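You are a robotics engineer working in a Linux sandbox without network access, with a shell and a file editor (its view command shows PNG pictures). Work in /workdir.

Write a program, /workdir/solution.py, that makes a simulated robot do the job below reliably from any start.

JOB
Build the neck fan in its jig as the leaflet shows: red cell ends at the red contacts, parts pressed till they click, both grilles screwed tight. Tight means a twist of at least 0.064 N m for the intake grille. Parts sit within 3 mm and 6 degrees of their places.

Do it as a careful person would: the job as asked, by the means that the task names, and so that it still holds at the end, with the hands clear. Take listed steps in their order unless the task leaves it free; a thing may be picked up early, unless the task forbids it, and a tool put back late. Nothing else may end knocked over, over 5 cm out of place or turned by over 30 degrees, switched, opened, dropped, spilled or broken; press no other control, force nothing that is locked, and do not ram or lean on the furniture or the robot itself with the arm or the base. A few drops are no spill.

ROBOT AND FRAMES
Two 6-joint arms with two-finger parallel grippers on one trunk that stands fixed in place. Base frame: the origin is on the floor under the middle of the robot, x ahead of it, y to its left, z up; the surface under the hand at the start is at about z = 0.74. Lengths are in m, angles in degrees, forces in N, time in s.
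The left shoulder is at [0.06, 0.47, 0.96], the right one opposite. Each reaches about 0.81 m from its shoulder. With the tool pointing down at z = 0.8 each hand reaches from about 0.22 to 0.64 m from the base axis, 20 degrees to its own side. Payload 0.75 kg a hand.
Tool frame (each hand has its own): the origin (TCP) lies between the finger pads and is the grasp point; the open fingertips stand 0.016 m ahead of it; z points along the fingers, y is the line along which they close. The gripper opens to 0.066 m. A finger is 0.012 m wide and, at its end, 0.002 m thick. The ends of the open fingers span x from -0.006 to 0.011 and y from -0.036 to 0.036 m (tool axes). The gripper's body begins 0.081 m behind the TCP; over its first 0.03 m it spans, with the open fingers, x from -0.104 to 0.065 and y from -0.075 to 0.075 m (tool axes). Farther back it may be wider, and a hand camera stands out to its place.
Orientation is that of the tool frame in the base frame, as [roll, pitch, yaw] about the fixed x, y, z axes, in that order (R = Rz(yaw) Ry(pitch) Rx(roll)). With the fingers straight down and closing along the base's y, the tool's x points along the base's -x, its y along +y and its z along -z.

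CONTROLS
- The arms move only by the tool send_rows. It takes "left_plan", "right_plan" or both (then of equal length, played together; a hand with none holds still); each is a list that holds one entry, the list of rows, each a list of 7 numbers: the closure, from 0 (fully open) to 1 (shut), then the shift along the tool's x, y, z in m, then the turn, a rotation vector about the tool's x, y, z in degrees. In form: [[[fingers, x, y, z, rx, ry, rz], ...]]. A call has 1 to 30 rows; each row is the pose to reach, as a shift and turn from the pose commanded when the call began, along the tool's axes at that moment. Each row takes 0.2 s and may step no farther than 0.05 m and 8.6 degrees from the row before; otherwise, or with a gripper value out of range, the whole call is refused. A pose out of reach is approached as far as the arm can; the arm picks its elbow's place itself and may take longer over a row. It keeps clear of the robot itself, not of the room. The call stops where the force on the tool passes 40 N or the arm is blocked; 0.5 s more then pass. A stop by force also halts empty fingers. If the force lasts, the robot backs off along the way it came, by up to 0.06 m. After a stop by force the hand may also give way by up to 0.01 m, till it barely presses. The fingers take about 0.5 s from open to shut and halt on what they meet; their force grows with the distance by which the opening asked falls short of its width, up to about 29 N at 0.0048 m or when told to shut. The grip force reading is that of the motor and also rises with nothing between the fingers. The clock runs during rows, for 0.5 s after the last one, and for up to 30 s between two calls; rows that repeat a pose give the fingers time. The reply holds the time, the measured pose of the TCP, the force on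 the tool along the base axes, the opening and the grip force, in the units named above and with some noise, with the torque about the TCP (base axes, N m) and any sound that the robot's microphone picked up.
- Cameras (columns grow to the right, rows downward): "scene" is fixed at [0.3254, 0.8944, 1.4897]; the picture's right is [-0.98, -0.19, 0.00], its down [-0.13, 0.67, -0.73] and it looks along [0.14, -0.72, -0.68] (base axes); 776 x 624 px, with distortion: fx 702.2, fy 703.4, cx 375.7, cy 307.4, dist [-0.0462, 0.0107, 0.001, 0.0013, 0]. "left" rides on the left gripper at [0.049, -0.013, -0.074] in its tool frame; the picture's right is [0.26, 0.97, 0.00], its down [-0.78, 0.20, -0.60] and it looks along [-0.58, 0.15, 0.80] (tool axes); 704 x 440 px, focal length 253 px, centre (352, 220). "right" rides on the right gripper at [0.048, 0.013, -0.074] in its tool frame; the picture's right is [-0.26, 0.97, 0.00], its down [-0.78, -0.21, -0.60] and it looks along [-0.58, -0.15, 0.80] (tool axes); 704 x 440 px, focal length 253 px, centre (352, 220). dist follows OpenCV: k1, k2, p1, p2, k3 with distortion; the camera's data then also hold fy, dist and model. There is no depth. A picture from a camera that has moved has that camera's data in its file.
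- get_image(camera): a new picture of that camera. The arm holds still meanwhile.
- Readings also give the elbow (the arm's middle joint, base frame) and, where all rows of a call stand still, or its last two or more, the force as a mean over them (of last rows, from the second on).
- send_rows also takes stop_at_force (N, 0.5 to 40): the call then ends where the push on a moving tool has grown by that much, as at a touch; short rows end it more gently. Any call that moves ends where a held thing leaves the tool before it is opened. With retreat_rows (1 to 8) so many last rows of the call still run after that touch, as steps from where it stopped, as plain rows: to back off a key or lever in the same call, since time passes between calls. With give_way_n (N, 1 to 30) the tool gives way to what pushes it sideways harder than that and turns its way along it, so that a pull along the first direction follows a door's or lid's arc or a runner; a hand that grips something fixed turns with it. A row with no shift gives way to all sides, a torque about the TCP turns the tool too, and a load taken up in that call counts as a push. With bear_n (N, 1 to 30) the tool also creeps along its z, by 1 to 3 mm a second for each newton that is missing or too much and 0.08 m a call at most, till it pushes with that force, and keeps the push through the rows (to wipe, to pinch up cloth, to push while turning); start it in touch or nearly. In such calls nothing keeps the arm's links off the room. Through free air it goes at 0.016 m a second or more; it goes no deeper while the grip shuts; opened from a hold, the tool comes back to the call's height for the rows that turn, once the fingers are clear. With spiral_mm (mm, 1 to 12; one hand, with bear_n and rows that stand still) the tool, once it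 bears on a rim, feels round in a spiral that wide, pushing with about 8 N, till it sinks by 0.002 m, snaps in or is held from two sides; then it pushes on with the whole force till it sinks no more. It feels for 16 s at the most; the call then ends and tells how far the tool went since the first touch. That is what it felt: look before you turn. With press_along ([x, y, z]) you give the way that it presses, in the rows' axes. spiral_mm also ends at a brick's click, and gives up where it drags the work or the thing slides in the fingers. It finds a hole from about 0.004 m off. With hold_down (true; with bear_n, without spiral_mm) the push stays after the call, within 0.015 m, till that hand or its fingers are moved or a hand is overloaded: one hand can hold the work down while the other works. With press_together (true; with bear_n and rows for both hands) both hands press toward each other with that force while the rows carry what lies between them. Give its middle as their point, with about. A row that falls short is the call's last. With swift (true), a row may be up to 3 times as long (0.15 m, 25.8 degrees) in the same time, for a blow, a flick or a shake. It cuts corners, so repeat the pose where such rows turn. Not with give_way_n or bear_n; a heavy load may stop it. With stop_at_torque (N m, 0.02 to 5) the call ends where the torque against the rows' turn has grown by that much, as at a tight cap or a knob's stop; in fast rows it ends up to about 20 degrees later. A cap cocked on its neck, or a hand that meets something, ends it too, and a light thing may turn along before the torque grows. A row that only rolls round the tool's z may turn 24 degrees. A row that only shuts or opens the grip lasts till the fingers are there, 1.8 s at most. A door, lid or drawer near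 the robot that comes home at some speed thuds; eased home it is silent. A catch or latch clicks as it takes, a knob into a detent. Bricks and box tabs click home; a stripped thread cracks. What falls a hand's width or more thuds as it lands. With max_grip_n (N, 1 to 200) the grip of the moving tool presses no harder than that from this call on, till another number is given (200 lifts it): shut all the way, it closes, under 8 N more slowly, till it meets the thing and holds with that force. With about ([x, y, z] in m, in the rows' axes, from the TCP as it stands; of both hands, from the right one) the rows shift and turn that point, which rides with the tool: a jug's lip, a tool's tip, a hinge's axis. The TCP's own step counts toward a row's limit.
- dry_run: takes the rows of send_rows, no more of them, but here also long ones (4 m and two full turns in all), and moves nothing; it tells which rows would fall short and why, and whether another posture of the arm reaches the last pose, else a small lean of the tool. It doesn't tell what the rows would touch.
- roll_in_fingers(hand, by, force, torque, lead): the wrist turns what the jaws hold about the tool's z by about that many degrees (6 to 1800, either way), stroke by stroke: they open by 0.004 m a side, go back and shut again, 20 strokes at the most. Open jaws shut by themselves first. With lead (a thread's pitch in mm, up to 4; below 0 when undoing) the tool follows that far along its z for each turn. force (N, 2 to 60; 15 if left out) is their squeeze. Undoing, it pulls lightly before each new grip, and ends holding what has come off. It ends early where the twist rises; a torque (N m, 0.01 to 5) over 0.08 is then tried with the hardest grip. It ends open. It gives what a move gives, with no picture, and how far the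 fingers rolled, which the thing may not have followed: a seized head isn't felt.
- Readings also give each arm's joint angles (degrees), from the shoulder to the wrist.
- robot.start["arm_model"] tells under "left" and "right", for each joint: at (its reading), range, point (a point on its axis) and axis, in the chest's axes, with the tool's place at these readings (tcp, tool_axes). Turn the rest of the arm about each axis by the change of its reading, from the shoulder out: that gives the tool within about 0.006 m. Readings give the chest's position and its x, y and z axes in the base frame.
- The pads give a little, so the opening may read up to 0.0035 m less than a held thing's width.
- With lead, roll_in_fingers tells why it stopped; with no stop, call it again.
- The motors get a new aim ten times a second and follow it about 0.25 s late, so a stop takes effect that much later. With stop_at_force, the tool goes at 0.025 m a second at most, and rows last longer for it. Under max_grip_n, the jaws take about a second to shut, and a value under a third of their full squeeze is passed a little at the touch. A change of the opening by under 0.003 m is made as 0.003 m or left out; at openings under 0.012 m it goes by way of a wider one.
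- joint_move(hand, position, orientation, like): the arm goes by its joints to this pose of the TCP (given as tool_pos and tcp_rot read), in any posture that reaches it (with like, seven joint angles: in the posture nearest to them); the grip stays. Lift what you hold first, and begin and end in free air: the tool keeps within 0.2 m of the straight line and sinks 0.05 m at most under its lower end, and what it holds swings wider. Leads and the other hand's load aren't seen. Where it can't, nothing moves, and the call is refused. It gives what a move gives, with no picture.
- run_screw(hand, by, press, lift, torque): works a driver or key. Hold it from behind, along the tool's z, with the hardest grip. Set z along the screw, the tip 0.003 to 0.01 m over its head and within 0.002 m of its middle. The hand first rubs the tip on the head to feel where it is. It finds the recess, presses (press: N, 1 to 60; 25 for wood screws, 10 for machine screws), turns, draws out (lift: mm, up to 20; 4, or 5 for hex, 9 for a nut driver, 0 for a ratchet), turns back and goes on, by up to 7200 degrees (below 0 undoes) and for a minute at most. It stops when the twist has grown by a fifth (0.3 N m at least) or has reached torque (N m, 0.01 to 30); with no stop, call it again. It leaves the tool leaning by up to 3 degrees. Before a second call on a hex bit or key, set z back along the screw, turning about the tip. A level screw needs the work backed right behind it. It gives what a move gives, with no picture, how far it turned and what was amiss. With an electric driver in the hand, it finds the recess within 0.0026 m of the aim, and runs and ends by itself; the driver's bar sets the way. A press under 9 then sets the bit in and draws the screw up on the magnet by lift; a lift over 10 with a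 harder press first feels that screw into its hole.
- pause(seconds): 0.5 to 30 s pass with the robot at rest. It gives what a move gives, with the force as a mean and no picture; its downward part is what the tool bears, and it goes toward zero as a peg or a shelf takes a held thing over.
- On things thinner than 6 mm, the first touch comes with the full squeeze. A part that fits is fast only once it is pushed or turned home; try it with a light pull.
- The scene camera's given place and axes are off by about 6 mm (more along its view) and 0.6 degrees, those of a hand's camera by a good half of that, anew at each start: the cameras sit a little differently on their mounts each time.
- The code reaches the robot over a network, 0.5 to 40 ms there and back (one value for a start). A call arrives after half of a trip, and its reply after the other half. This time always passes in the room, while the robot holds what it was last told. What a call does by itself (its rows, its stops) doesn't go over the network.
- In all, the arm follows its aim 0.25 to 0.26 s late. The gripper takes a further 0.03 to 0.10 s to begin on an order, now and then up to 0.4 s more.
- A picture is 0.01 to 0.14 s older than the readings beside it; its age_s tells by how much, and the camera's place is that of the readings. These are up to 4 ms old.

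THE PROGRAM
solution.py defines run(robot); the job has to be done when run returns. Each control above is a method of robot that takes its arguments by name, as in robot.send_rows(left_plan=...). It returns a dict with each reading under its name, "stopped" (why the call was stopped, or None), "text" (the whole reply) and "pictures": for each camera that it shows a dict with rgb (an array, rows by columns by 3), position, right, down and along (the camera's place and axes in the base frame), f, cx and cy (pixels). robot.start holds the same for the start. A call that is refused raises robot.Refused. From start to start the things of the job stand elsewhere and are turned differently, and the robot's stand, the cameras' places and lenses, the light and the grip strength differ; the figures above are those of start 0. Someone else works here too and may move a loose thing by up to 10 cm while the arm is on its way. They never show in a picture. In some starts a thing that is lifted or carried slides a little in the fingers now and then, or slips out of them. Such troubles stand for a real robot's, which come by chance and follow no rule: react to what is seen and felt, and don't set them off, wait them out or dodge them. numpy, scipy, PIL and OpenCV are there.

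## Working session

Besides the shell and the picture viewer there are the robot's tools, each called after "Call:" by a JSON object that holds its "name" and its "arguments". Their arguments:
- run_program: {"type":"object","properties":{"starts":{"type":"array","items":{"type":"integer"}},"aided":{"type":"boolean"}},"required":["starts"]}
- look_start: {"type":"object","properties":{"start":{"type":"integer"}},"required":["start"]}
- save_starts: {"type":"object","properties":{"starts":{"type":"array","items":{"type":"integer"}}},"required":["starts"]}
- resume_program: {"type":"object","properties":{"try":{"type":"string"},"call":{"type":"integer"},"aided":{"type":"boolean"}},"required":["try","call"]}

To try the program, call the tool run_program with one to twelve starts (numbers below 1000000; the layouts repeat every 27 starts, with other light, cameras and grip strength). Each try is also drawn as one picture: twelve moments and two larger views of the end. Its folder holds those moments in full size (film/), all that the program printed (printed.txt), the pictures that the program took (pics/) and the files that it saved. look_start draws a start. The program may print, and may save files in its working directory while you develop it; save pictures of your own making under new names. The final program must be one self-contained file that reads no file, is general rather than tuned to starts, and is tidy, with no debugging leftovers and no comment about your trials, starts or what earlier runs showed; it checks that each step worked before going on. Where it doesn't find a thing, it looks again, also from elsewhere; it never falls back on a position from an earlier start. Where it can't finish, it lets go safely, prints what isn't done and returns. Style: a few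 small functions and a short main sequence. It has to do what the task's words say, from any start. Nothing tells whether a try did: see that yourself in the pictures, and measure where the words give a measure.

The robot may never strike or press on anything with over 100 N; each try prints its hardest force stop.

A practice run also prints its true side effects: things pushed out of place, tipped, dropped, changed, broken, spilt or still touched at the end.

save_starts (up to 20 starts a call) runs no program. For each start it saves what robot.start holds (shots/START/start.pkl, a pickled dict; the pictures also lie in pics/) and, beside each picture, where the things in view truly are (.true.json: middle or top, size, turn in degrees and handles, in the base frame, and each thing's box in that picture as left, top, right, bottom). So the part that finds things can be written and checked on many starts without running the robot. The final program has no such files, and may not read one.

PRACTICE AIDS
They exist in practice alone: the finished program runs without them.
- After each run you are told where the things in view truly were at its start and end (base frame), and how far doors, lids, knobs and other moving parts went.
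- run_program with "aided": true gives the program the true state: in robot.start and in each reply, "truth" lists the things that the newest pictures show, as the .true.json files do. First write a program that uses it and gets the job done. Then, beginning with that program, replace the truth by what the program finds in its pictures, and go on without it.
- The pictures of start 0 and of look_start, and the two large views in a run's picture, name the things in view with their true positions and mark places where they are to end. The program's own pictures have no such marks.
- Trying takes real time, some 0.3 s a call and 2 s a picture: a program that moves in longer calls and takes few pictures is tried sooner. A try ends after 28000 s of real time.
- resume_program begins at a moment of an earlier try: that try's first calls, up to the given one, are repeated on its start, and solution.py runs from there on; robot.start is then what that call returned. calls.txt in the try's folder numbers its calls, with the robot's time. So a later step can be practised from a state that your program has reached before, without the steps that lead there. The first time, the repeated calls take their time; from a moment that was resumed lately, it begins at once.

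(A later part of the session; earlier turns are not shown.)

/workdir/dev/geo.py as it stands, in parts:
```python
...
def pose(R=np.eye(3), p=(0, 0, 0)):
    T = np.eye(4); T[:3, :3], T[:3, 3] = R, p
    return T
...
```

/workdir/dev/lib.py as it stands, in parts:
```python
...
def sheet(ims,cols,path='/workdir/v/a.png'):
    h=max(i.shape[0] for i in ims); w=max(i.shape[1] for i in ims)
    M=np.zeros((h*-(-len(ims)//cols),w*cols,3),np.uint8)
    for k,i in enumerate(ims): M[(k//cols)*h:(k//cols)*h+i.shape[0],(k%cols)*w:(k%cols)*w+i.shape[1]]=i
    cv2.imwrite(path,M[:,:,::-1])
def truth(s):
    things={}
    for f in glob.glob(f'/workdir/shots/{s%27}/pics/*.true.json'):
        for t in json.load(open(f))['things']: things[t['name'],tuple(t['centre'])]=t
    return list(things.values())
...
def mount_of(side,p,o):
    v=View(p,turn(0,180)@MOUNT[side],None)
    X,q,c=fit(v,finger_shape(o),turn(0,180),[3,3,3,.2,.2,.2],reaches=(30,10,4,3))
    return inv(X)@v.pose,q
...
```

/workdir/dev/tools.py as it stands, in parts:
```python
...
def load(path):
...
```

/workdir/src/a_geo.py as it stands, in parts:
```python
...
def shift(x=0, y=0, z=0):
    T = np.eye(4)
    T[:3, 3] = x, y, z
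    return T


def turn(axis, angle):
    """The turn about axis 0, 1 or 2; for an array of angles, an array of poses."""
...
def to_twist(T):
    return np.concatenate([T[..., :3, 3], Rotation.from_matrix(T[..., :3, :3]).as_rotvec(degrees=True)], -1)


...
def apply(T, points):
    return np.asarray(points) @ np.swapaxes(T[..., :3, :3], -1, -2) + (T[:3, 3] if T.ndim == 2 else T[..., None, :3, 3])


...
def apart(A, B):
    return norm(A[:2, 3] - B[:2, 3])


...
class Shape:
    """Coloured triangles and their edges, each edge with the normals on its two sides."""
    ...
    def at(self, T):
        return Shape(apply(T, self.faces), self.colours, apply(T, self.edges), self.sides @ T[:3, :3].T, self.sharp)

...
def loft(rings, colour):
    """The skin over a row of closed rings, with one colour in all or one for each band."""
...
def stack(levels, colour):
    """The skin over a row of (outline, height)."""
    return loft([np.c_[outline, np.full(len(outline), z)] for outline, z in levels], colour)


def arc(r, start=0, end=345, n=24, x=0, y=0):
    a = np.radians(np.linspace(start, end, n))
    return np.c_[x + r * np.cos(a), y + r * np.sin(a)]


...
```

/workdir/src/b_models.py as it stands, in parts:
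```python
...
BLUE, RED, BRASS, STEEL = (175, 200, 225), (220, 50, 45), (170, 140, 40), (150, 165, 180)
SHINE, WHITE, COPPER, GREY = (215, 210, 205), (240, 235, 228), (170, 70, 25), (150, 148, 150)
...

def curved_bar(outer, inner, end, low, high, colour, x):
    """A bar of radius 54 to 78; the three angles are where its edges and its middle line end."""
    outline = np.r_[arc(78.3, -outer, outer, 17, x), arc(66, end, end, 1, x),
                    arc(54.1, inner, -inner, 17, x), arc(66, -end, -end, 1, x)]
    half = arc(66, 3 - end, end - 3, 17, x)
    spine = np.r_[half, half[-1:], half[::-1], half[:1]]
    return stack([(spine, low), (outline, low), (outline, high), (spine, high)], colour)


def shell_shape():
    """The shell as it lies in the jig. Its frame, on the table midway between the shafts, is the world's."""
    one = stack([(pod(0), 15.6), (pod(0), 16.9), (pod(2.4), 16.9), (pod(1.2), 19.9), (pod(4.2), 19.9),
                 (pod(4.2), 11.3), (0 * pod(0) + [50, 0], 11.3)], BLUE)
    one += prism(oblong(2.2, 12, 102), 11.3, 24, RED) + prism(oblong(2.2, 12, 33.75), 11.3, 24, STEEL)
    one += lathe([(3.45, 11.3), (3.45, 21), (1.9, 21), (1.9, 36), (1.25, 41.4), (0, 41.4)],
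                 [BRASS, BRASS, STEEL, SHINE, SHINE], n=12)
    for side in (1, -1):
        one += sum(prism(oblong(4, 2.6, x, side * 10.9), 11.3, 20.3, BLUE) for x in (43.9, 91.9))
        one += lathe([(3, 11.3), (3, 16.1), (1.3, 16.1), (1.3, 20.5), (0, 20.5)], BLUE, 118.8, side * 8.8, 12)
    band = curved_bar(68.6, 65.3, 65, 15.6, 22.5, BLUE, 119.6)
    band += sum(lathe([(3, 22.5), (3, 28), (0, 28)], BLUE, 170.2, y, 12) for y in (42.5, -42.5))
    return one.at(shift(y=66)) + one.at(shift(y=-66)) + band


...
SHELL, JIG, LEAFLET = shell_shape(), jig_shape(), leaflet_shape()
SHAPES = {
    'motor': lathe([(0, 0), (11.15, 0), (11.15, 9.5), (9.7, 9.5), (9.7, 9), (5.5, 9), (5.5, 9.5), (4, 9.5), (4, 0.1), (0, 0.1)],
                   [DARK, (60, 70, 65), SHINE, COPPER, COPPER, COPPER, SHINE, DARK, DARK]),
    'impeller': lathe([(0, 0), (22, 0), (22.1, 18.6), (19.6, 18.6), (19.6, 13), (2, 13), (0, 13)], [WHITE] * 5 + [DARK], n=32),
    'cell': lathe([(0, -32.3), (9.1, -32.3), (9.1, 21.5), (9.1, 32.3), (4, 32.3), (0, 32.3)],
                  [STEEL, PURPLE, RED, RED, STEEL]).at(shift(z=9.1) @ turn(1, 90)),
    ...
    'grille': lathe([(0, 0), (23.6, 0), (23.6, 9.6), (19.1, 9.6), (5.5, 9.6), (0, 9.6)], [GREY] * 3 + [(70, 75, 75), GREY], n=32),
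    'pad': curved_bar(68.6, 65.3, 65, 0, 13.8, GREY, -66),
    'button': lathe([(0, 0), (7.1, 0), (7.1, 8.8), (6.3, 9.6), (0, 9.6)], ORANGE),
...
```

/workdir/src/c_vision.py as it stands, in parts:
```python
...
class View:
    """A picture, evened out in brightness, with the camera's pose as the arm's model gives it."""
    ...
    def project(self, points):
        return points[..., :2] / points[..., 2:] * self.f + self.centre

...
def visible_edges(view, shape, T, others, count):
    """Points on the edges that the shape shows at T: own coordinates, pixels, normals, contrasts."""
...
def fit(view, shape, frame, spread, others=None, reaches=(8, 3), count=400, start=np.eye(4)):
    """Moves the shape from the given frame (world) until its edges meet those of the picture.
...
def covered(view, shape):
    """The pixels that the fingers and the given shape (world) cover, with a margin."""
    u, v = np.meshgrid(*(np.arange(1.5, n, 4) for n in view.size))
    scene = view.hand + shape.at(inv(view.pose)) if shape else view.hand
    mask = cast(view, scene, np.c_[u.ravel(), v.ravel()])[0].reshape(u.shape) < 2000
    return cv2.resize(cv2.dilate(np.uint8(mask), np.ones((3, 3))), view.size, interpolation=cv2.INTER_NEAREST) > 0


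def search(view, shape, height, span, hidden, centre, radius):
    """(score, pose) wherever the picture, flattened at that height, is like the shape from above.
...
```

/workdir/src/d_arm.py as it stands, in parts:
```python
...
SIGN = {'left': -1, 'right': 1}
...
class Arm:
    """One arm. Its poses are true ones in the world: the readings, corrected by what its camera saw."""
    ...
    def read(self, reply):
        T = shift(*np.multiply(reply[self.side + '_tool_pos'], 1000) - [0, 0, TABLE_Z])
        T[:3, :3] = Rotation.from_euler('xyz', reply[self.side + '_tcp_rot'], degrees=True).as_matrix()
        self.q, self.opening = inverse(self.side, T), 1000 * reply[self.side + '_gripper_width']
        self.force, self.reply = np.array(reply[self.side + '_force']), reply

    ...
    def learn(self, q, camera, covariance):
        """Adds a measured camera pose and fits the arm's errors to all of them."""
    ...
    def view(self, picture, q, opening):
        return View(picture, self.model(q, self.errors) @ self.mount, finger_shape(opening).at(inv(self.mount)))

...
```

```bash
cd /workdir/dev; cat >> lib.py <<'E'
NAMES={'blower motor':'motor','white impeller':'impeller','purple cell':'cell','intake grille':'grille','orange button':'button','neck pad':'pad'}
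def true_parts(s):
    """name, frame on the table in the jig's frame"""
    T=truth(s); sh=[t for t in T if 'shell' in t['name']][0]; o=np.array(sh['centre'])*1000-[83.5,0,0]; out=[]
    for t in T:
        n=NAMES.get(t['name'],t['name']); c=np.array(t['centre'])*1000-o
        if n not in SHAPES: continue
        yaw=t.get('yaw_deg',t.get('yaw',t.get('turn',0)))
        F=shift(c[0],c[1])@turn(2,yaw+90)
        if 'cover' in n: F=F@shift(-55)
        if n=='pad': F=F@shift(17.5)
        out.append((n,F))
    return out
def calibrated(s,log,verbose=False):
    sh=[t for t in truth(s) if 'shell' in t['name']][0]; o=np.array(sh['centre'])*1000-[83.5,0,0]; arms={}
    for side in SIGN:
        arm=Arm(Fake,side); L=[l[1:] for l in log if l[0]==side]; arm.stand=shift(-o[0],-o[1])
        arm.mount,q=mount_of(side,L[0][0],L[0][2])
        for k in (5,6,4,0,2):
            v=arm.view(*L[k])
            G=[np.eye(4)]+[P for sc,P in search(v,JIG+SHELL,15,360,covered(v,None),(0,0),60)][:1]
            X,q,c=max((fit(v,JIG+SHELL,P,[20,20,10,4,4,4],reaches=(20,10,4,3),count=800) for P in G),key=lambda r:r[1])
            if verbose: print(side,k,round(q,2),to_twist(X))
            if q>0.7: arm.learn(L[k][1],inv(X)@v.pose,c)
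        arms[side]=arm
    return arms
E
python -c "
from lib import *
print(truth(0)[0])
for s in (0,3,5,11,13,22):
    log=pickle.load(open(f'../runs/009_start{s}/log.pkl','rb')); t=time.time()
    arms=calibrated(s,log,s in(0,5)); print(s,time.time()-t)
    for a in arms.values(): print(a.errors,len(a.sightings))
    pickle.dump([arms[l[0]].view(*l[1:]).__dict__|{'hand':arms[l[0]].view(*l[1:]).hand.__dict__} for l in log],open(f'/tmp/views{s}.pkl','wb'))
"
```

```text
{'name': 'blower motor', 'centre': [0.441, -0.098, 0.745], 'size': [0.022, 0.022, 0.01], 'yaw': -173.0, 'tilt': 0, 'foot_top_z': [0.74, 0.75], 'box': [136, 137, 160, 156]}
left 5 0.87 [ 4.58 -5.23  2.09 -0.62 -1.21  1.04]
left 6 0.84 [-1.15  3.81  0.18  0.06  0.07 -0.02]
left 4 0.82 [ 0.2  -0.26 -0.35  0.33 -0.03  0.04]
left 0 0.81 [-0.64  2.71 -0.5   1.09  0.04  0.4 ]
left 2 0.85 [-1.   -0.29 -1.74  0.34 -0.01 -0.18]
right 5 0.86 [14.6   1.57  2.13 -0.41 -2.68 -1.1 ]
right 6 0.79 [-7.11 -8.11  7.03  0.33  0.91  0.17]
right 4 0.8 [-0.55  1.9  -0.54 -0.3  -0.15  0.13]
right 0 0 [0. 0. 0. 0. 0. 0.]
right 2 0 [0. 0. 0. 0. 0. 0.]
0 2.5415823459625244
[-0.06 -0.15  0.42  0.94  1.05 -1.76  6.5   1.87  0.86 -0.03 -0.09  0.2   0.08 -0.   -0.22  0.11 -0.19  0.01] 5
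[-0.15  0.29 -0.39  2.4   1.06 -2.18  7.3  -5.91 -0.03 -0.01 -0.05 -0.5  -0.03 -0.   -0.01 -0.    0.   -0.01] 3
3 2.2633514404296875
[-0.2  -1.06  1.58  3.73 -0.67 -1.24 12.41  6.37 -0.1  -0.02 -0.2   1.15  0.   -0.   -0.04  0.1  -0.19  0.01] 4
[-0.1  -0.51  0.45  2.21 -1.06 -0.15  2.36 -4.91 -0.29  0.2   0.25 -0.86  0.03 -0.01 -0.06 -0.    0.14 -0.  ] 5
left 5 0.84 [-2.17  5.75 -0.39  0.53  0.45  1.89]
left 6 0.81 [-1.52  4.56  0.59  0.33  0.07 -0.07]
left 4 0.84 [ 3.35 -0.64 -1.17  0.3  -0.38 -0.16]
left 0 0.75 [-1.23 -0.9  -2.64  0.87 -0.    0.3 ]
left 2 0.8 [ 0.39  1.82 -2.18  1.2   0.04 -0.34]
right 5 0.18 [-7.61 -3.66 15.36  0.79  6.54  1.81]
right 6 0.54 [-21.35 -20.65  -2.81  -3.45  -3.26  -0.24]
right 4 0.24 [  2.54  17.16 -12.98  -7.52   3.57  -5.3 ]
right 0 0 [0. 0. 0. 0. 0. 0.]
right 2 0 [0. 0. 0. 0. 0. 0.]
5 2.089837074279785
[ 0.   -0.16  0.69  0.03 -1.16 -2.03  0.38 -1.87  2.14 -0.12  0.06  0.41 -0.02 -0.   -0.37  0.34 -0.02  0.01] 5
[0. 0. 0. 0. 0. 0. 0. 0. 0. 0. 0. 0. 0. 0. 0. 0. 0. 0.] 0
11 2.0829031467437744
[-0.   -0.16  0.25 -0.   -0.09 -2.58 -0.19  0.08 -0.4  -0.13  0.13 -0.02 -0.07  0.01  0.03  0.01  0.21  0.01] 4
[-0.01 -0.24  0.46 -0.11  0.05 -0.08  1.16  1.05 -0.26  0.08  0.03 -0.04  0.01 -0.    0.02 -0.02  0.02 -0.  ] 4
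13 2.049713134765625
[-0.11 -0.44  0.77  1.77  1.42  1.16 11.21  3.07  0.5  -0.03 -0.04  0.51  0.02 -0.   -0.06  0.08 -0.1  -0.01] 5
[ 0.14  0.21  0.37 -3.16 -0.5   2.18 -7.11  6.06  0.24  0.01  0.03  0.66 -0.    0.   -0.08 -0.01 -0.01  0.01] 3
22 2.375796318054199
[-0.03 -0.09  0.34  0.44  0.04 -0.53  2.62  1.24  0.67 -0.1   0.02  0.2   0.1   0.   -0.17  0.09 -0.17  0.  ] 5
[ 0.11  0.01  0.11 -1.82 -0.62 -0.51 -5.18  4.32 -0.08  0.03 -0.    0.2   0.01  0.   -0.03 -0.01 -0.02 -0.  ] 3
```

```bash
cd /workdir/dev; cat >> lib.py <<'E'
def load_views(s):
    out=[]
    for d in pickle.load(open(f'/tmp/views{s}.pkl','rb')):
        v=View.__new__(View); v.__dict__=dict(d); v.hand=Shape(**d['hand']); out.append(v)
    return out
E
cat > t2.py <<'E'
from lib import *
LY=shift(z=6)@turn(1,-108)@shift(z=-13)
L9=shift(z=9.55)@turn(1,-90)@shift(z=-13)
K={'motor':(np.eye(4),0),'impeller':(np.eye(4),0),'cell':(shift(z=5.4),360),'switch board':(LY,360),'charge board':(np.eye(4),180),'socket cover':(np.eye(4),360),'button cover':(np.eye(4),360),'grille':(np.eye(4),0),'pad':(np.eye(4),360),'button':(np.eye(4),0)}
print(SHAPES['switch board'].at(LY).faces.reshape(-1,3).min(0),SHAPES['switch board'].at(LY).faces.reshape(-1,3).max(0))
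for s in map(int,sys.argv[1:]):
    V=load_views(s); tp=true_parts(s); res=[]; t=time.time()
    for k,v in enumerate(V):
        if k in(0,7): continue
        hid=covered(v,JIG+SHELL); c=v.pose[:3,3]; d=v.pose[:3,:3]@[0,-.3,1]; c=(c-d*c[2]/d[2])[:2]
        for n,(rest,span) in K.items():
            S=SHAPES[n].at(rest); h=S.faces[:,:,2].max()*0.8
            for sc,P in search(v,S,h,span,hid,c,280):
                X,q,cov=fit(v,S,P,[5,5,1,.5,.5,8 if span else .1],JIG,reaches=(5,3),count=150)
                m=min(tp,key=lambda t:apart(t[1],X)); e=apart(m[1],X)
                res.append((n,k,sc,q,m[0] if e<15 else '-',e,norm(X[:3,3]-v.pose[:3,3]),X))
    print('start',s,time.time()-t)
    for n in K:
        R=sorted([r for r in res if r[0]==n],key=lambda r:-r[2]*r[3])
        print(n,' TRUE:',' '.join(f'{r[2]:.2f}/{r[3]:.2f}({r[5]:.0f},{r[6]:.0f})' for r in R if r[4]==n))
        print('     false:',' '.join(f'{r[2]:.2f}/{r[3]:.2f}({r[4]},{r[7][0,3]:.0f},{r[7][1,3]:.0f})' for r in [r for r in R if r[4]!=n][:5]))
E
python t2.py 0 3 11
```

```text
[-12.62 -11.5    0.16] [15.31 11.5  19.1 ]
start 0 40.66321063041687
motor  TRUE: 0.78/0.88(1,278) 0.76/0.89(0,294) 0.71/0.83(1,345) 0.69/0.76(0,373)
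     false: 
impeller  TRUE: 0.91/0.71(2,307) 0.79/0.81(2,381) 0.82/0.75(1,326) 0.73/0.81(1,390)
     false: 0.64/0.67(grille,130,-181) 0.59/0.70(grille,146,-282) 0.59/0.67(grille,128,-180) 0.56/0.64(grille,148,-281) 0.67/0.50(-,100,331)
cell  TRUE: 0.81/0.80(1,320) 0.78/0.70(0,360) 0.75/0.72(1,414) 0.72/0.71(1,385) 0.74/0.67(0,333) 0.47/0.35(11,320)
     false: 0.47/0.40(-,47,-663) 0.46/0.35(-,93,-661) 0.49/0.32(-,332,-663) 0.46/0.30(-,208,-662) 0.43/0.31(-,118,-663)
switch board  TRUE: 0.65/0.37(3,275)
     false: 0.51/0.48(-,316,-48) 0.47/0.49(-,239,323) 0.61/0.34(-,311,-138) 0.59/0.33(-,-95,-142) 0.51/0.34(-,314,-8)
charge board  TRUE: 0.72/0.81(1,292) 0.71/0.79(1,367) 0.65/0.76(1,356)
     false: 0.60/0.26(button,-72,-226) 0.47/0.32(-,-126,201) 0.40/0.33(grille,150,-283) 0.58/0.23(button,-70,-236) 0.56/0.20(button,-72,-222)
socket cover  TRUE: 0.89/0.91(0,414) 0.88/0.92(1,311) 0.73/0.92(0,280) 0.58/0.66(1,280)
     false: 0.89/0.91(button cover,218,330) 0.89/0.90(button cover,218,332) 0.89/0.89(button cover,217,330) 0.54/0.62(-,203,330) 0.43/0.49(-,47,194)
button cover  TRUE: 0.89/0.92(1,403) 0.88/0.92(1,306) 0.89/0.91(1,443)
     false: 0.89/0.91(socket cover,91,209) 0.87/0.91(socket cover,91,209) 0.73/0.90(socket cover,91,208) 0.54/0.63(-,203,329) 0.58/0.46(socket cover,92,203)
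grille  TRUE: 0.76/0.87(0,371) 0.74/0.87(0,357) 0.73/0.85(1,277) 0.70/0.84(1,275) 0.53/0.79(0,339) 0.46/0.79(2,367) 0.41/0.86(0,446)
     false: 
pad  TRUE: 0.90/0.82(5,323) 0.89/0.81(7,403) 0.89/0.81(4,422)
     false: 0.83/0.71(-,233,-284) 0.83/0.71(-,231,-242) 0.79/0.67(-,235,-236) 0.79/0.67(-,234,-237) 0.76/0.68(-,236,-292)
button  TRUE: 0.89/0.86(0,266) 0.80/0.87(1,321) 0.80/0.86(1,381)
     false: 0.66/0.69(charge board,30,-195) 0.64/0.68(charge board,28,-194) 0.61/0.69(-,-66,246) 0.63/0.60(-,-67,231) 0.61/0.60(-,-79,201)
start 3 42.58606004714966
motor  TRUE: 0.76/0.85(1,322) 0.70/0.86(1,321) 0.73/0.80(1,364) 0.68/0.78(0,357) 0.48/0.84(1,297)
     false: 
impeller  TRUE: 0.85/0.84(1,301) 0.85/0.83(1,371) 0.90/0.73(1,310) 0.77/0.77(1,404) 0.52/0.81(2,370)
     false: 0.61/0.69(grille,74,-358) 0.64/0.65(grille,40,-212) 0.62/0.66(grille,78,-359) 0.54/0.65(grille,41,-222) 0.55/0.62(grille,81,-347)
cell  TRUE: 0.81/0.82(1,275) 0.84/0.78(1,334) 0.83/0.73(1,344) 0.78/0.73(1,282)
     false: 0.41/0.43(-,116,303) 0.41/0.36(-,172,318) 0.42/0.34(-,137,334) 0.46/0.28(-,-289,-531) 0.41/0.27(-,195,-294)
switch board  TRUE: 0.73/0.80(1,290) 0.68/0.84(1,298) 0.72/0.64(0,335)
     false: 0.61/0.60(-,482,-198) 0.55/0.54(-,53,-202) 0.52/0.56(-,63,318) 0.49/0.58(-,-1,-362) 0.50/0.49(-,331,-106)
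charge board  TRUE: 0.76/0.75(0,271) 0.66/0.80(1,321) 0.72/0.73(1,398) 0.54/0.81(1,385)
     false: 0.60/0.26(button,-113,97) 0.42/0.33(grille,43,-214) 0.45/0.30(grille,44,-220) 0.52/0.23(-,465,-212) 0.44/0.27(-,-117,181)
socket cover  TRUE: 0.94/0.92(1,253) 0.91/0.90(1,332) 0.76/0.88(1,420)
     false: 0.89/0.87(button cover,68,336) 0.82/0.89(button cover,70,338) 0.73/0.89(button cover,67,335) 0.71/0.91(button cover,68,336) 0.57/0.56(-,91,330)
button cover  TRUE: 0.90/0.87(2,481) 0.82/0.89(1,309) 0.73/0.91(3,291) 0.71/0.91(2,388) 0.57/0.55(13,395)
     false: 0.94/0.91(socket cover,48,191) 0.91/0.90(socket cover,47,190) 0.76/0.87(socket cover,46,190) 0.53/0.47(-,77,193) 0.60/0.31(-,218,305)
grille  TRUE: 0.73/0.87(1,453) 0.72/0.87(1,349) 0.74/0.85(1,435) 0.73/0.84(1,373) 0.68/0.83(0,278) 0.66/0.83(1,272) 0.53/0.84(1,430)
     false: 0.51/0.74(impeller,-7,-354) 0.43/0.77(impeller,-76,-198) 0.43/0.74(impeller,-7,-345) 0.40/0.69(impeller,-10,-343)
pad  TRUE: 0.83/0.73(5,529) 0.82/0.71(5,339) 0.67/0.86(5,436) 0.70/0.81(6,483) 0.54/0.70(9,487)
     false: 0.73/0.65(-,196,-296) 0.69/0.63(-,202,-254) 0.68/0.61(-,177,-319) 0.69/0.58(-,194,-232) 0.71/0.55(-,202,-251)
button  TRUE: 0.83/0.86(1,277) 0.75/0.85(1,324)
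     false: 0.59/0.69(charge board,-137,-126) 0.70/0.51(-,-202,-177) 0.55/0.58(charge board,-138,-120) 0.65/0.48(charge board,-136,-132) 0.63/0.49(-,-201,453)
start 11 44.28351545333862
motor  TRUE: 0.78/0.91(1,309) 0.75/0.90(1,325) 0.72/0.78(2,370) 0.70/0.80(2,383) 0.60/0.85(0,322) 0.62/0.82(1,389) 0.63/0.80(1,421)
     false: 
impeller  TRUE: 0.82/0.85(0,294) 0.79/0.87(0,261) 0.76/0.84(1,346) 0.75/0.85(0,370) 0.72/0.84(1,437) 0.63/0.84(1,419) 0.65/0.28(5,383)
     false: 0.53/0.69(grille,114,-307) 0.70/0.49(-,179,184) 0.49/0.67(grille,98,-198) 0.73/0.41(-,89,392) 0.69/0.40(-,179,184)
cell  TRUE: 0.81/0.82(1,277) 0.82/0.77(1,360) 0.82/0.75(1,345) 0.80/0.76(1,288) 0.68/0.69(0,386) 0.47/0.75(1,371)
     false: 0.42/0.42(-,154,173) 0.42/0.40(-,45,329) 0.42/0.35(-,-189,348) 0.42/0.35(-,91,174) 0.44/0.27(-,-338,-573)
switch board  TRUE: 0.62/0.77(2,384) 0.60/0.76(3,477)
     false: 0.49/0.61(-,310,-142) 0.49/0.60(-,308,-184) 0.49/0.56(-,84,206) 0.48/0.50(-,368,75) 0.66/0.36(-,-181,-193)
charge board  TRUE: 0.69/0.82(1,371) 0.64/0.83(1,298) 0.55/0.80(0,374)
     false: 0.47/0.34(-,-132,133) 0.56/0.28(button,-59,-295) 0.49/0.31(cell,-127,130) 0.53/0.28(button,-65,-304) 0.46/0.31(cell,-103,128)
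socket cover  TRUE: 0.89/0.91(1,288) 0.88/0.91(1,378) 0.71/0.92(1,342)
     false: 0.90/0.90(button cover,1,315) 0.88/0.91(button cover,2,315) 0.68/0.89(button cover,1,315) 0.64/0.58(-,19,330) 0.54/0.56(button cover,3,312)
button cover  TRUE: 0.90/0.90(0,408) 0.88/0.91(1,318) 0.69/0.92(0,273)
     false: 0.89/0.91(socket cover,61,194) 0.88/0.91(socket cover,61,194) 0.71/0.91(socket cover,61,194) 0.64/0.61(-,19,330) 0.53/0.46(-,294,16)
grille  TRUE: 0.72/0.87(0,416) 0.67/0.88(0,319) 0.66/0.83(1,328) 0.63/0.86(1,463) 0.64/0.83(1,374) 0.56/0.85(1,368)
     false: 0.43/0.80(impeller,15,-194) 0.40/0.78(impeller,-81,-162) 0.45/0.69(impeller,17,-195) 0.42/0.71(impeller,-78,-163)
pad  TRUE: 0.87/0.80(0,525) 0.59/0.83(5,486) 0.59/0.81(6,422) 0.45/0.74(11,431)
     false: 0.73/0.68(-,215,-333) 0.69/0.71(-,214,-284) 0.61/0.61(-,233,-355) 0.49/0.66(-,221,-270) 0.62/0.50(-,251,-367)
button  TRUE: 0.86/0.85(2,352) 0.84/0.86(1,284) 0.79/0.84(1,341) 0.72/0.87(3,386)
     false: 0.58/0.76(charge board,-104,-219) 0.62/0.70(-,-245,-437) 0.62/0.64(-,-240,415) 0.63/0.60(-,-266,-178) 0.52/0.65(charge board,-106,-219)
```

```bash
cd /workdir/dev; cat >> lib.py <<'E'
def zoom(view,shape,frame,r=40,z=4,others=None,draw=True,at=None):
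    c=view.project(apply(inv(view.pose)@frame,shape.faces.reshape(-1,3).mean(0) if at is None else np.array(at,float)))
    M=np.float32([[z,0,z*(r-c[0])],[0,z,z*(r-c[1])]]); img=cv2.warpAffine(np.clip(view.rgb,0,255).astype(np.uint8),M,(2*r*z,2*r*z),flags=cv2.INTER_CUBIC)
    if draw:
        oth=sum(S for S in (view.hand, others and others.at(inv(view.pose))) if S)
        own,uv,n,cc=visible_edges(view,shape,inv(view.pose)@frame,oth,1500)
        for p in uv: cv2.circle(img,tuple(np.int32(np.round(M@[*p,1]))),1,(255,0,255),-1)
    return img
E
cat > t3.py <<'E'
from lib import *
LY=shift(z=6)@turn(1,-108)@shift(z=-13)
ims=[]
for s in (0,3,11,13,22,5):
    V=load_views(s); tp=dict(true_parts(s))
    for n,rest,r,z in (('pad',np.eye(4),70,2),('switch board',LY,20,7)):
        S=SHAPES[n].at(rest); best=[]
        for v in V:
            X,q,c=fit(v,S,tp[n],[5,5,1,.5,.5,8],JIG,reaches=(8,3)); p=apply(inv(v.pose),X[:3,3]); 
            if q>0.3 and not covered(v,None)[tuple(np.clip(np.int32(v.project(p)),0,v.size-1)[::-1])]: best.append((p[2],v,X,q))
        if best:
            d,v,X,q=min(best,key=lambda b:b[0]); print(s,n,q,to_twist(inv(tp[n])@X)); ims+=[zoom(v,S,X,r,z,draw=False),zoom(v,S,X,r,z)]
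sheet(ims,6)
E
python t3.py
```

```text
0 pad 0.8167756469441197 [-1.23  6.26 -0.28  0.44  0.22  3.76]
0 switch board 0.48914548556293796 [ 2.36  0.65  0.23 -0.01 -0.05  1.91]
3 pad 0.7331107231479413 [-0.68  5.02  0.22 -0.04 -0.1   4.52]
3 switch board 0.8428415852910158 [ 1.09  0.25  0.04 -0.05  0.15  0.68]
11 pad 0.8174009437515842 [-0.36  3.78 -0.01 -0.02  0.07  3.89]
11 switch board 0.6819813861430744 [-1.79 -0.2  -0.12 -0.01 -0.41  0.27]
13 pad 0.6993639597642088 [-1.73 -0.42 -0.52  0.57 -0.   -3.49]
13 switch board 0.7818909099466198 [-1.28  1.08 -0.87 -0.04  0.51 -0.52]
22 pad 0.7405594423668401 [-1.73  3.46  0.47 -0.16 -0.05  3.9 ]
22 switch board 0.6480706425028505 [ 0.89  1.   -0.12  0.03 -0.02 -4.82]
5 pad 0.75977007157249 [-12.43  -0.63   0.04   0.74   0.73   2.1 ]
5 switch board 0.5710324628932987 [ 0.92  1.65 -0.54 -0.09  0.2   0.86]
```

View /workdir/v/a.png

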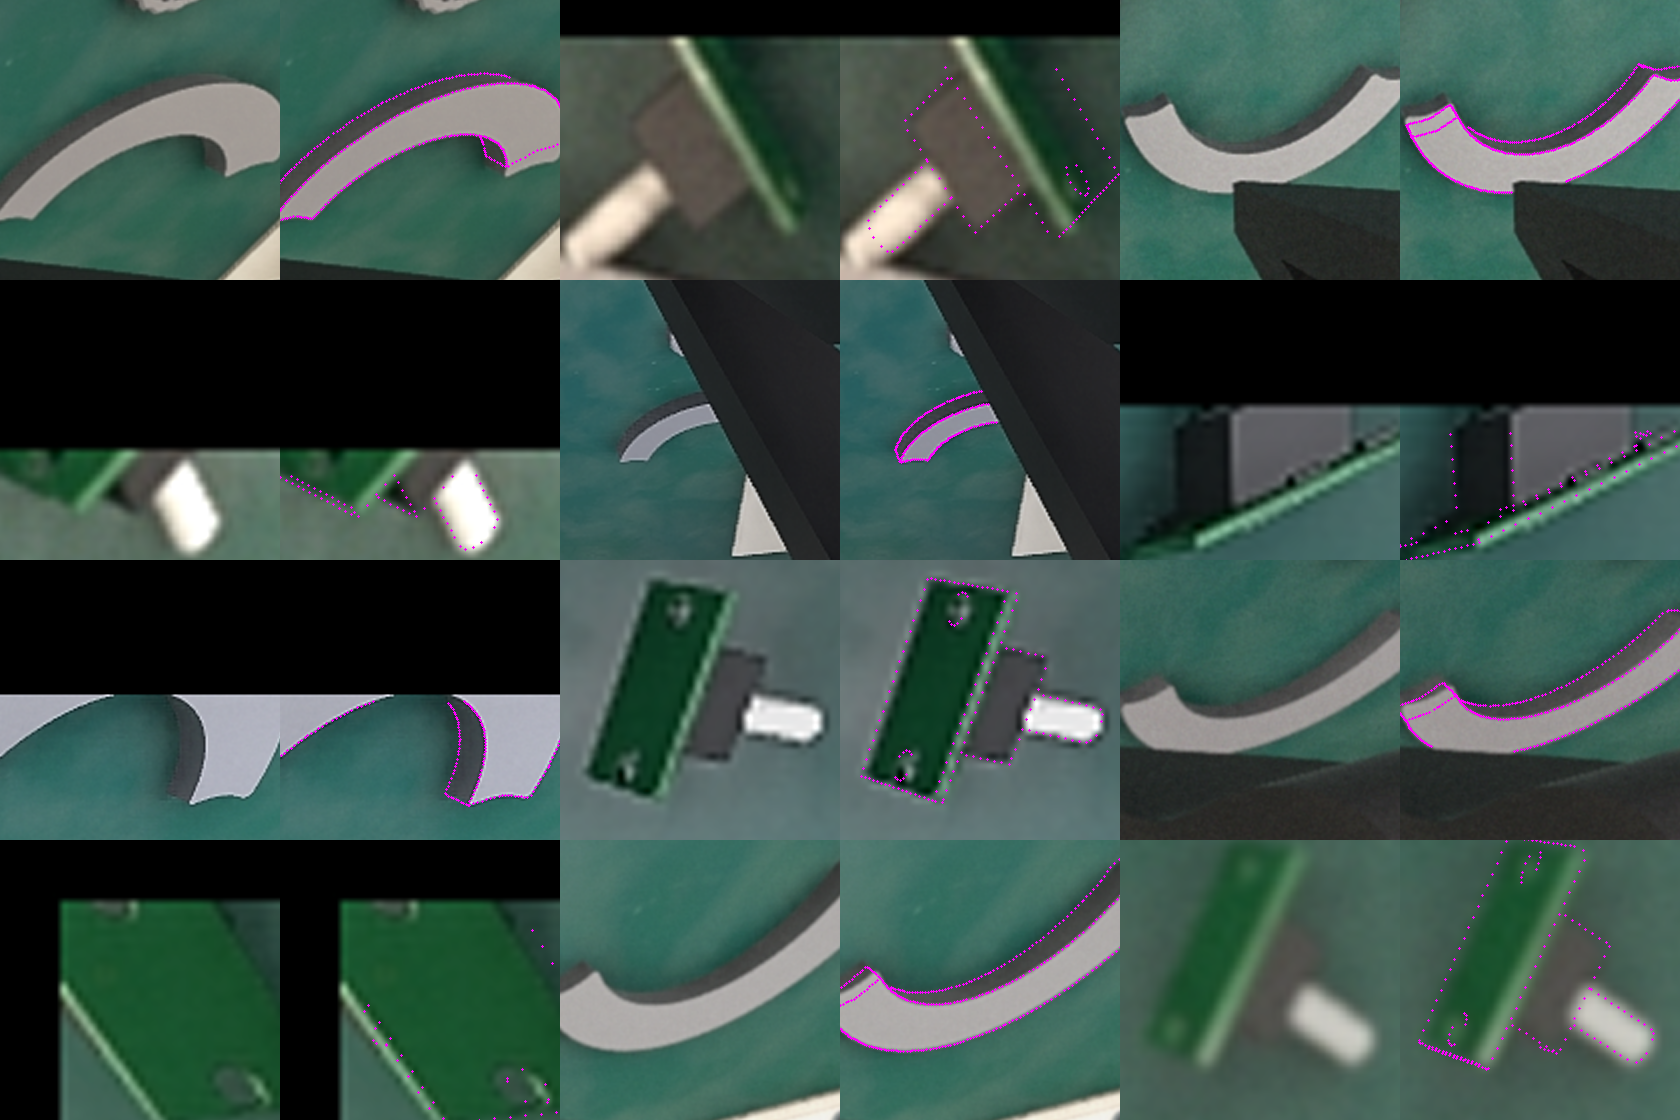

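```bash
cd /workdir/dev; python - <<'E'
import re
p='/workdir/src/b_models.py'; s=open(p).read()
a=s.index('def curved_bar'); b=s.index('def shell_shape')
s=s[:a]+'''def curved_bar(ends, low, high, colour, x):
    """A bar round the point x; ends are the angles at which its inner, middle and outer lines end."""
    lines = np.stack([arc(r, -end, end, 21, x) for r, end in zip((54.1, 66, 78.3), ends)], 1)
    lines = np.r_[lines[:1, [1, 1, 1]], lines, lines[-1:, [1, 1, 1]]]
    return loft([np.r_[np.c_[line, [high] * 3], np.c_[line, [low] * 3][::-1]] for line in lines], colour)


'''+s[b:]
s=s.replace("curved_bar(68.6, 65.3, 65, 15.6, 22.5, BLUE, 119.6)","curved_bar((65.3, 65, 68.6), 15.6, 22.5, BLUE, 119.6)").replace("curved_bar(68.6, 65.3, 65, 0, 13.8, GREY, -66)","curved_bar((69.3, 69, 72.5), 0, 13.8, GREY, -66)")
open(p,'w').write(s)
E
cat > t4.py <<'E'
from lib import *
print({t['name']:t['size'] for t in truth(0)})
S=SHAPES['pad']; A,B,C=S.faces.transpose(1,0,2); print('vol',(A*np.cross(B,C)).sum()/6)
obs=[]
for s in (0,3,11,13,22):
    tp=dict(true_parts(s))
    for v in load_views(s):
        X,q,c=fit(v,S,tp['pad'],[5,5,1,.5,.5,8],JIG,reaches=(8,3))
        if q>0.6: obs.append((v,X)); print(s,q.round(2),to_twist(inv(tp['pad'])@X))
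def mk(p):
    lines = np.stack([arc(r, -end, end, 21, -66) for r, end in zip((p[3], 66, p[4]), p[:3])], 1)
    lines = np.r_[lines[:1, [1, 1, 1]], lines, lines[-1:, [1, 1, 1]]]
    return loft([np.r_[np.c_[line, [p[5]] * 3], np.c_[line, [0] * 3][::-1]] for line in lines], GREY)
def Q(p): S=mk(p); return np.mean([fit(v,S,X,[5,5,1,.5,.5,8],None,reaches=(5,3))[1] for v,X in obs])
p=np.array([69.3,69,72.5,54.1,78.3,13.8]); b=Q(p)
for d in (1,.5):
  for i in list(range(6))*2:
    for sg in (d,-d):
        p2=p.copy(); p2[i]+=sg; q=Q(p2)
        if q>b: b,p=q,p2; break
  print(p,b)
S=mk(p); ims=[]
for v,X in obs[:12]: X=fit(v,S,X,[5,5,1,.5,.5,8],None,reaches=(5,3))[0]; ims.append(zoom(v,S,X,60,3))
sheet(ims,4)
E
python t4.py
```

```text
{'blower motor': [0.022, 0.022, 0.01], 'white impeller': [0.044, 0.044, 0.019], 'purple cell': [0.018, 0.065, 0.018], 'charge board': [0.023, 0.019, 0.016], 'socket cover': [0.062, 0.171, 0.019], 'intake grille': [0.048, 0.048, 0.01], 'switch board': [0.023, 0.019, 0.026], 'button cover': [0.062, 0.171, 0.019], 'orange button': [0.014, 0.014, 0.01], 'neck pad': [0.148, 0.059, 0.014], 'neck fan shell': [0.194, 0.229, 0.034], 'cell cradle': [0.088, 0.048, 0.008]}
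vol 53943.35253131884
0 0.85 [-0.53  0.32  0.55  0.05  0.21 -0.18]
0 0.85 [-1.53  1.67  0.03 -0.04  0.04  1.11]
0 0.87 [-1.04  1.77 -0.14  0.46  0.28 -0.33]
0 0.86 [-0.4  -0.59  0.27  0.02  0.32 -0.05]
0 0.86 [-1.42  0.6   0.26  0.06  0.25 -0.14]
0 0.85 [-2.11  0.85  0.21  0.1   0.29 -0.23]
3 0.82 [ 1.28  1.01  0.07 -0.01 -0.06 -0.23]
3 0.81 [-0.46 -0.13  0.2   0.07 -0.17  0.16]
3 0.85 [-0.49  0.69  0.09  0.03 -0.03 -0.1 ]
3 0.83 [-0.81 -0.04  0.58  0.02 -0.28  0.28]
3 0.82 [ 0.75  1.03  0.14  0.01 -0.25  0.46]
3 0.82 [-0.27  0.58 -0.   -0.   -0.08  0.41]
3 0.82 [-0.43  0.26  0.05  0.03 -0.2   0.15]
11 0.81 [-2.96 -0.67  0.08 -0.07  0.1   0.19]
11 0.82 [ 1.01  0.68 -0.5  -0.06  0.12 -0.32]
11 0.83 [-0.26 -0.66 -0.05 -0.11  0.04  0.22]
11 0.83 [ 1.35 -0.13 -0.07 -0.04  0.01  0.49]
11 0.8 [-0.77 -0.16 -0.19  0.07  0.01 -0.24]
11 0.82 [-0.11  0.49 -0.32 -0.27  0.04  0.72]
11 0.8 [ 0.67 -0.   -0.33 -0.28 -0.01  0.39]
13 0.63 [ 0.71  0.64  0.    0.01 -0.   -0.95]
13 0.8 [ 1.12  2.47 -0.16 -0.02 -0.01 -0.16]
13 0.85 [-1.6   3.31 -1.11  0.65 -0.04  0.24]
13 0.86 [-2.55 -1.42 -0.44 -0.17  0.35  0.42]
13 0.86 [-0.52 -0.79 -0.52 -0.13  0.12  0.24]
13 0.85 [-0.92 -0.55 -0.29 -0.06  0.13  0.06]
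22 0.85 [ 0.09 -1.11  0.01 -0.02 -0.1   0.18]
22 0.84 [-0.76 -0.9   0.06 -0.04 -0.04 -0.93]
22 0.84 [-1.53 -1.03  0.36 -0.06 -0.15 -0.04]
22 0.83 [ 0.25  0.29  0.29 -0.01 -0.16  0.18]
22 0.83 [-0.14  0.32  0.16 -0.02 -0.2   0.  ]
22 0.82 [-0.4   0.49 -0.18  0.07 -0.19  0.07]
[69.3 69.  72.5 54.1 78.3 12.8] 0.8312601462657843
[69.3 69.  72.5 54.1 78.3 12.8] 0.8312601462657843
```

View /workdir/v/a.png

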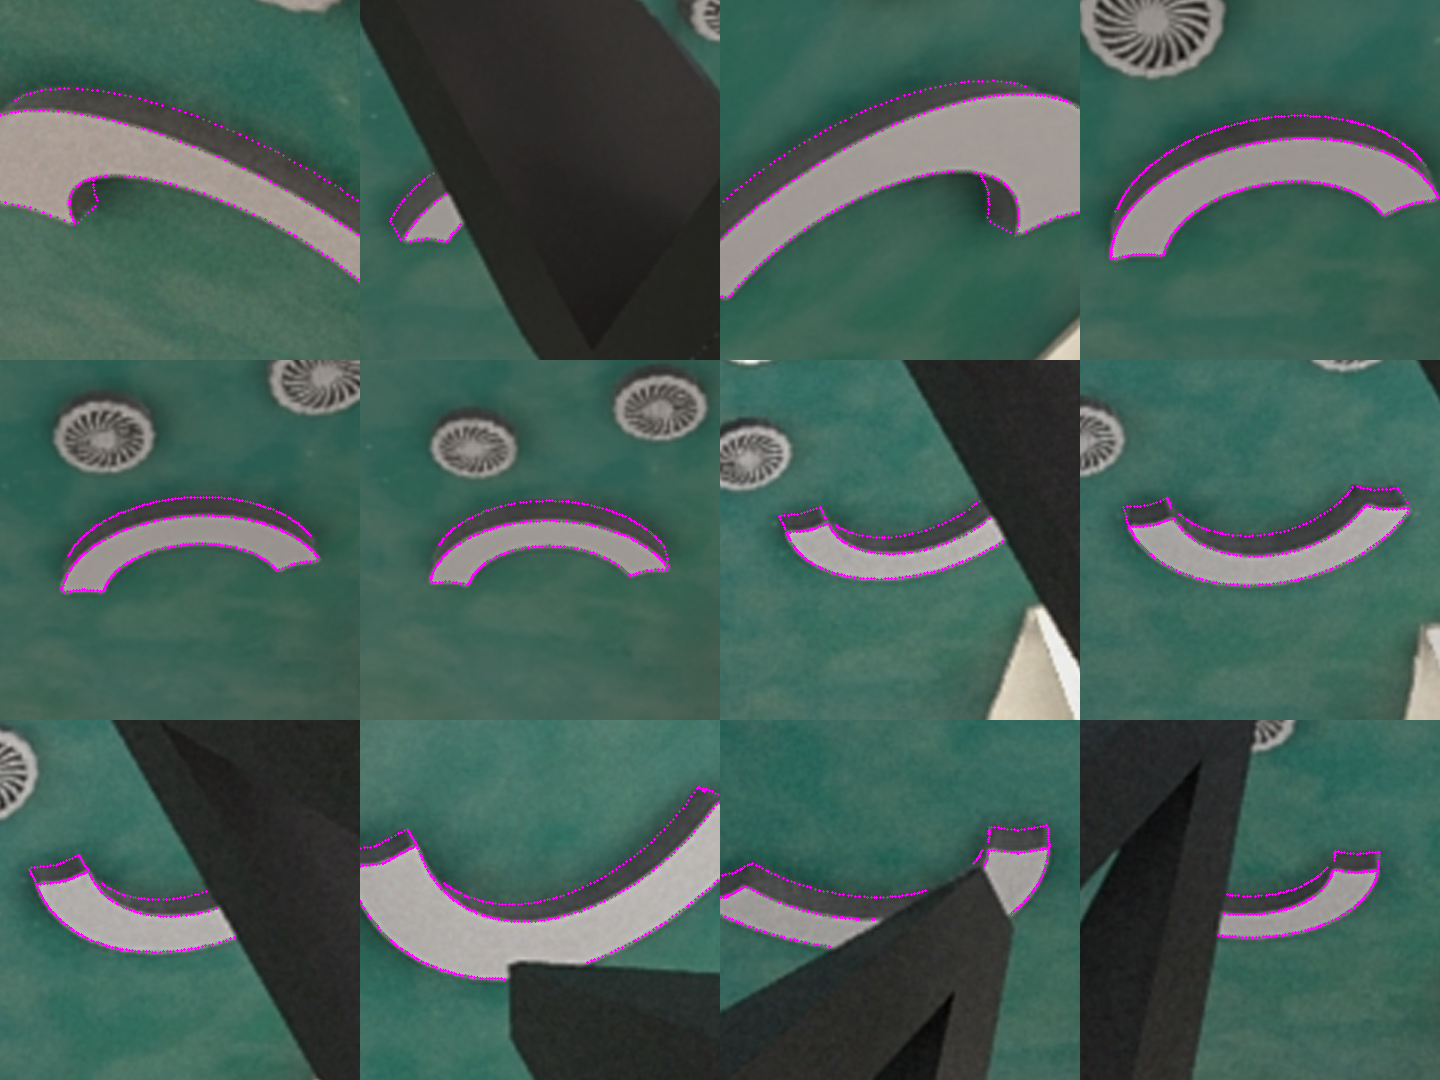

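```bash
cd /workdir/dev; sed -i 's/69, 72.5), 0, 13.8/69, 72.5), 0, 13.5/' ../src/b_models.py; python - <<'E'
from lib import *
ims=[]
for s in range(0,30,2):
    p=pickle.load(open(f'../shots/{s}/start.pkl','rb'))['pictures']['scene']
    if s<8: print(s,{k:np.round(v,3) if not isinstance(v,str) else v for k,v in p.items() if k!='rgb'},p['rgb'].shape)
    ims.append(cv2.resize(p['rgb'],None,fx=.45,fy=.45,interpolation=cv2.INTER_AREA))
sheet(ims,5)
E
```

```text
0 {'position': array([0.33, 0.89, 1.49]), 'right': array([-0.98, -0.18,  0.  ]), 'down': array([-0.13,  0.67, -0.73]), 'along': array([ 0.14, -0.72, -0.68]), 'f': np.float64(702.2), 'cx': np.float64(375.7), 'cy': np.float64(307.4), 'fy': np.float64(703.4), 'dist': array([-0.05,  0.01,  0.  ,  0.  ,  0.  ]), 'model': 'radial', 'age_s': np.float64(0.049)} (624, 776, 3)
2 {'position': array([-0.07, -0.84,  1.76]), 'right': array([ 0.88, -0.48,  0.  ]), 'down': array([-0.34, -0.62, -0.71]), 'along': array([ 0.34,  0.62, -0.7 ]), 'f': np.float64(818.8), 'cx': np.float64(375.7), 'cy': np.float64(307.4), 'fy': np.float64(820.2), 'dist': array([-0.05,  0.01,  0.  ,  0.  ,  0.  ]), 'model': 'radial', 'age_s': np.float64(0.03)} (624, 776, 3)
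4 {'position': array([0.22, 0.81, 1.47]), 'right': array([-0.97, -0.23,  0.  ]), 'down': array([-0.14,  0.61, -0.78]), 'along': array([ 0.18, -0.76, -0.62]), 'f': np.float64(699.6), 'cx': np.float64(375.7), 'cy': np.float64(307.4), 'fy': np.float64(700.9), 'dist': array([-0.05,  0.01,  0.  ,  0.  ,  0.  ]), 'model': 'radial', 'age_s': np.float64(0.093)} (624, 776, 3)
6 {'position': array([0.01, 0.91, 1.4 ]), 'right': array([-0.88, -0.47,  0.  ]), 'down': array([-0.26,  0.49, -0.83]), 'along': array([ 0.39, -0.73, -0.56]), 'f': np.float64(730.6), 'cx': np.float64(375.7), 'cy': np.float64(307.4), 'fy': np.float64(731.9), 'dist': array([-0.05,  0.01,  0.  ,  0.  ,  0.  ]), 'model': 'radial', 'age_s': np.float64(0.101)} (624, 776, 3)
```

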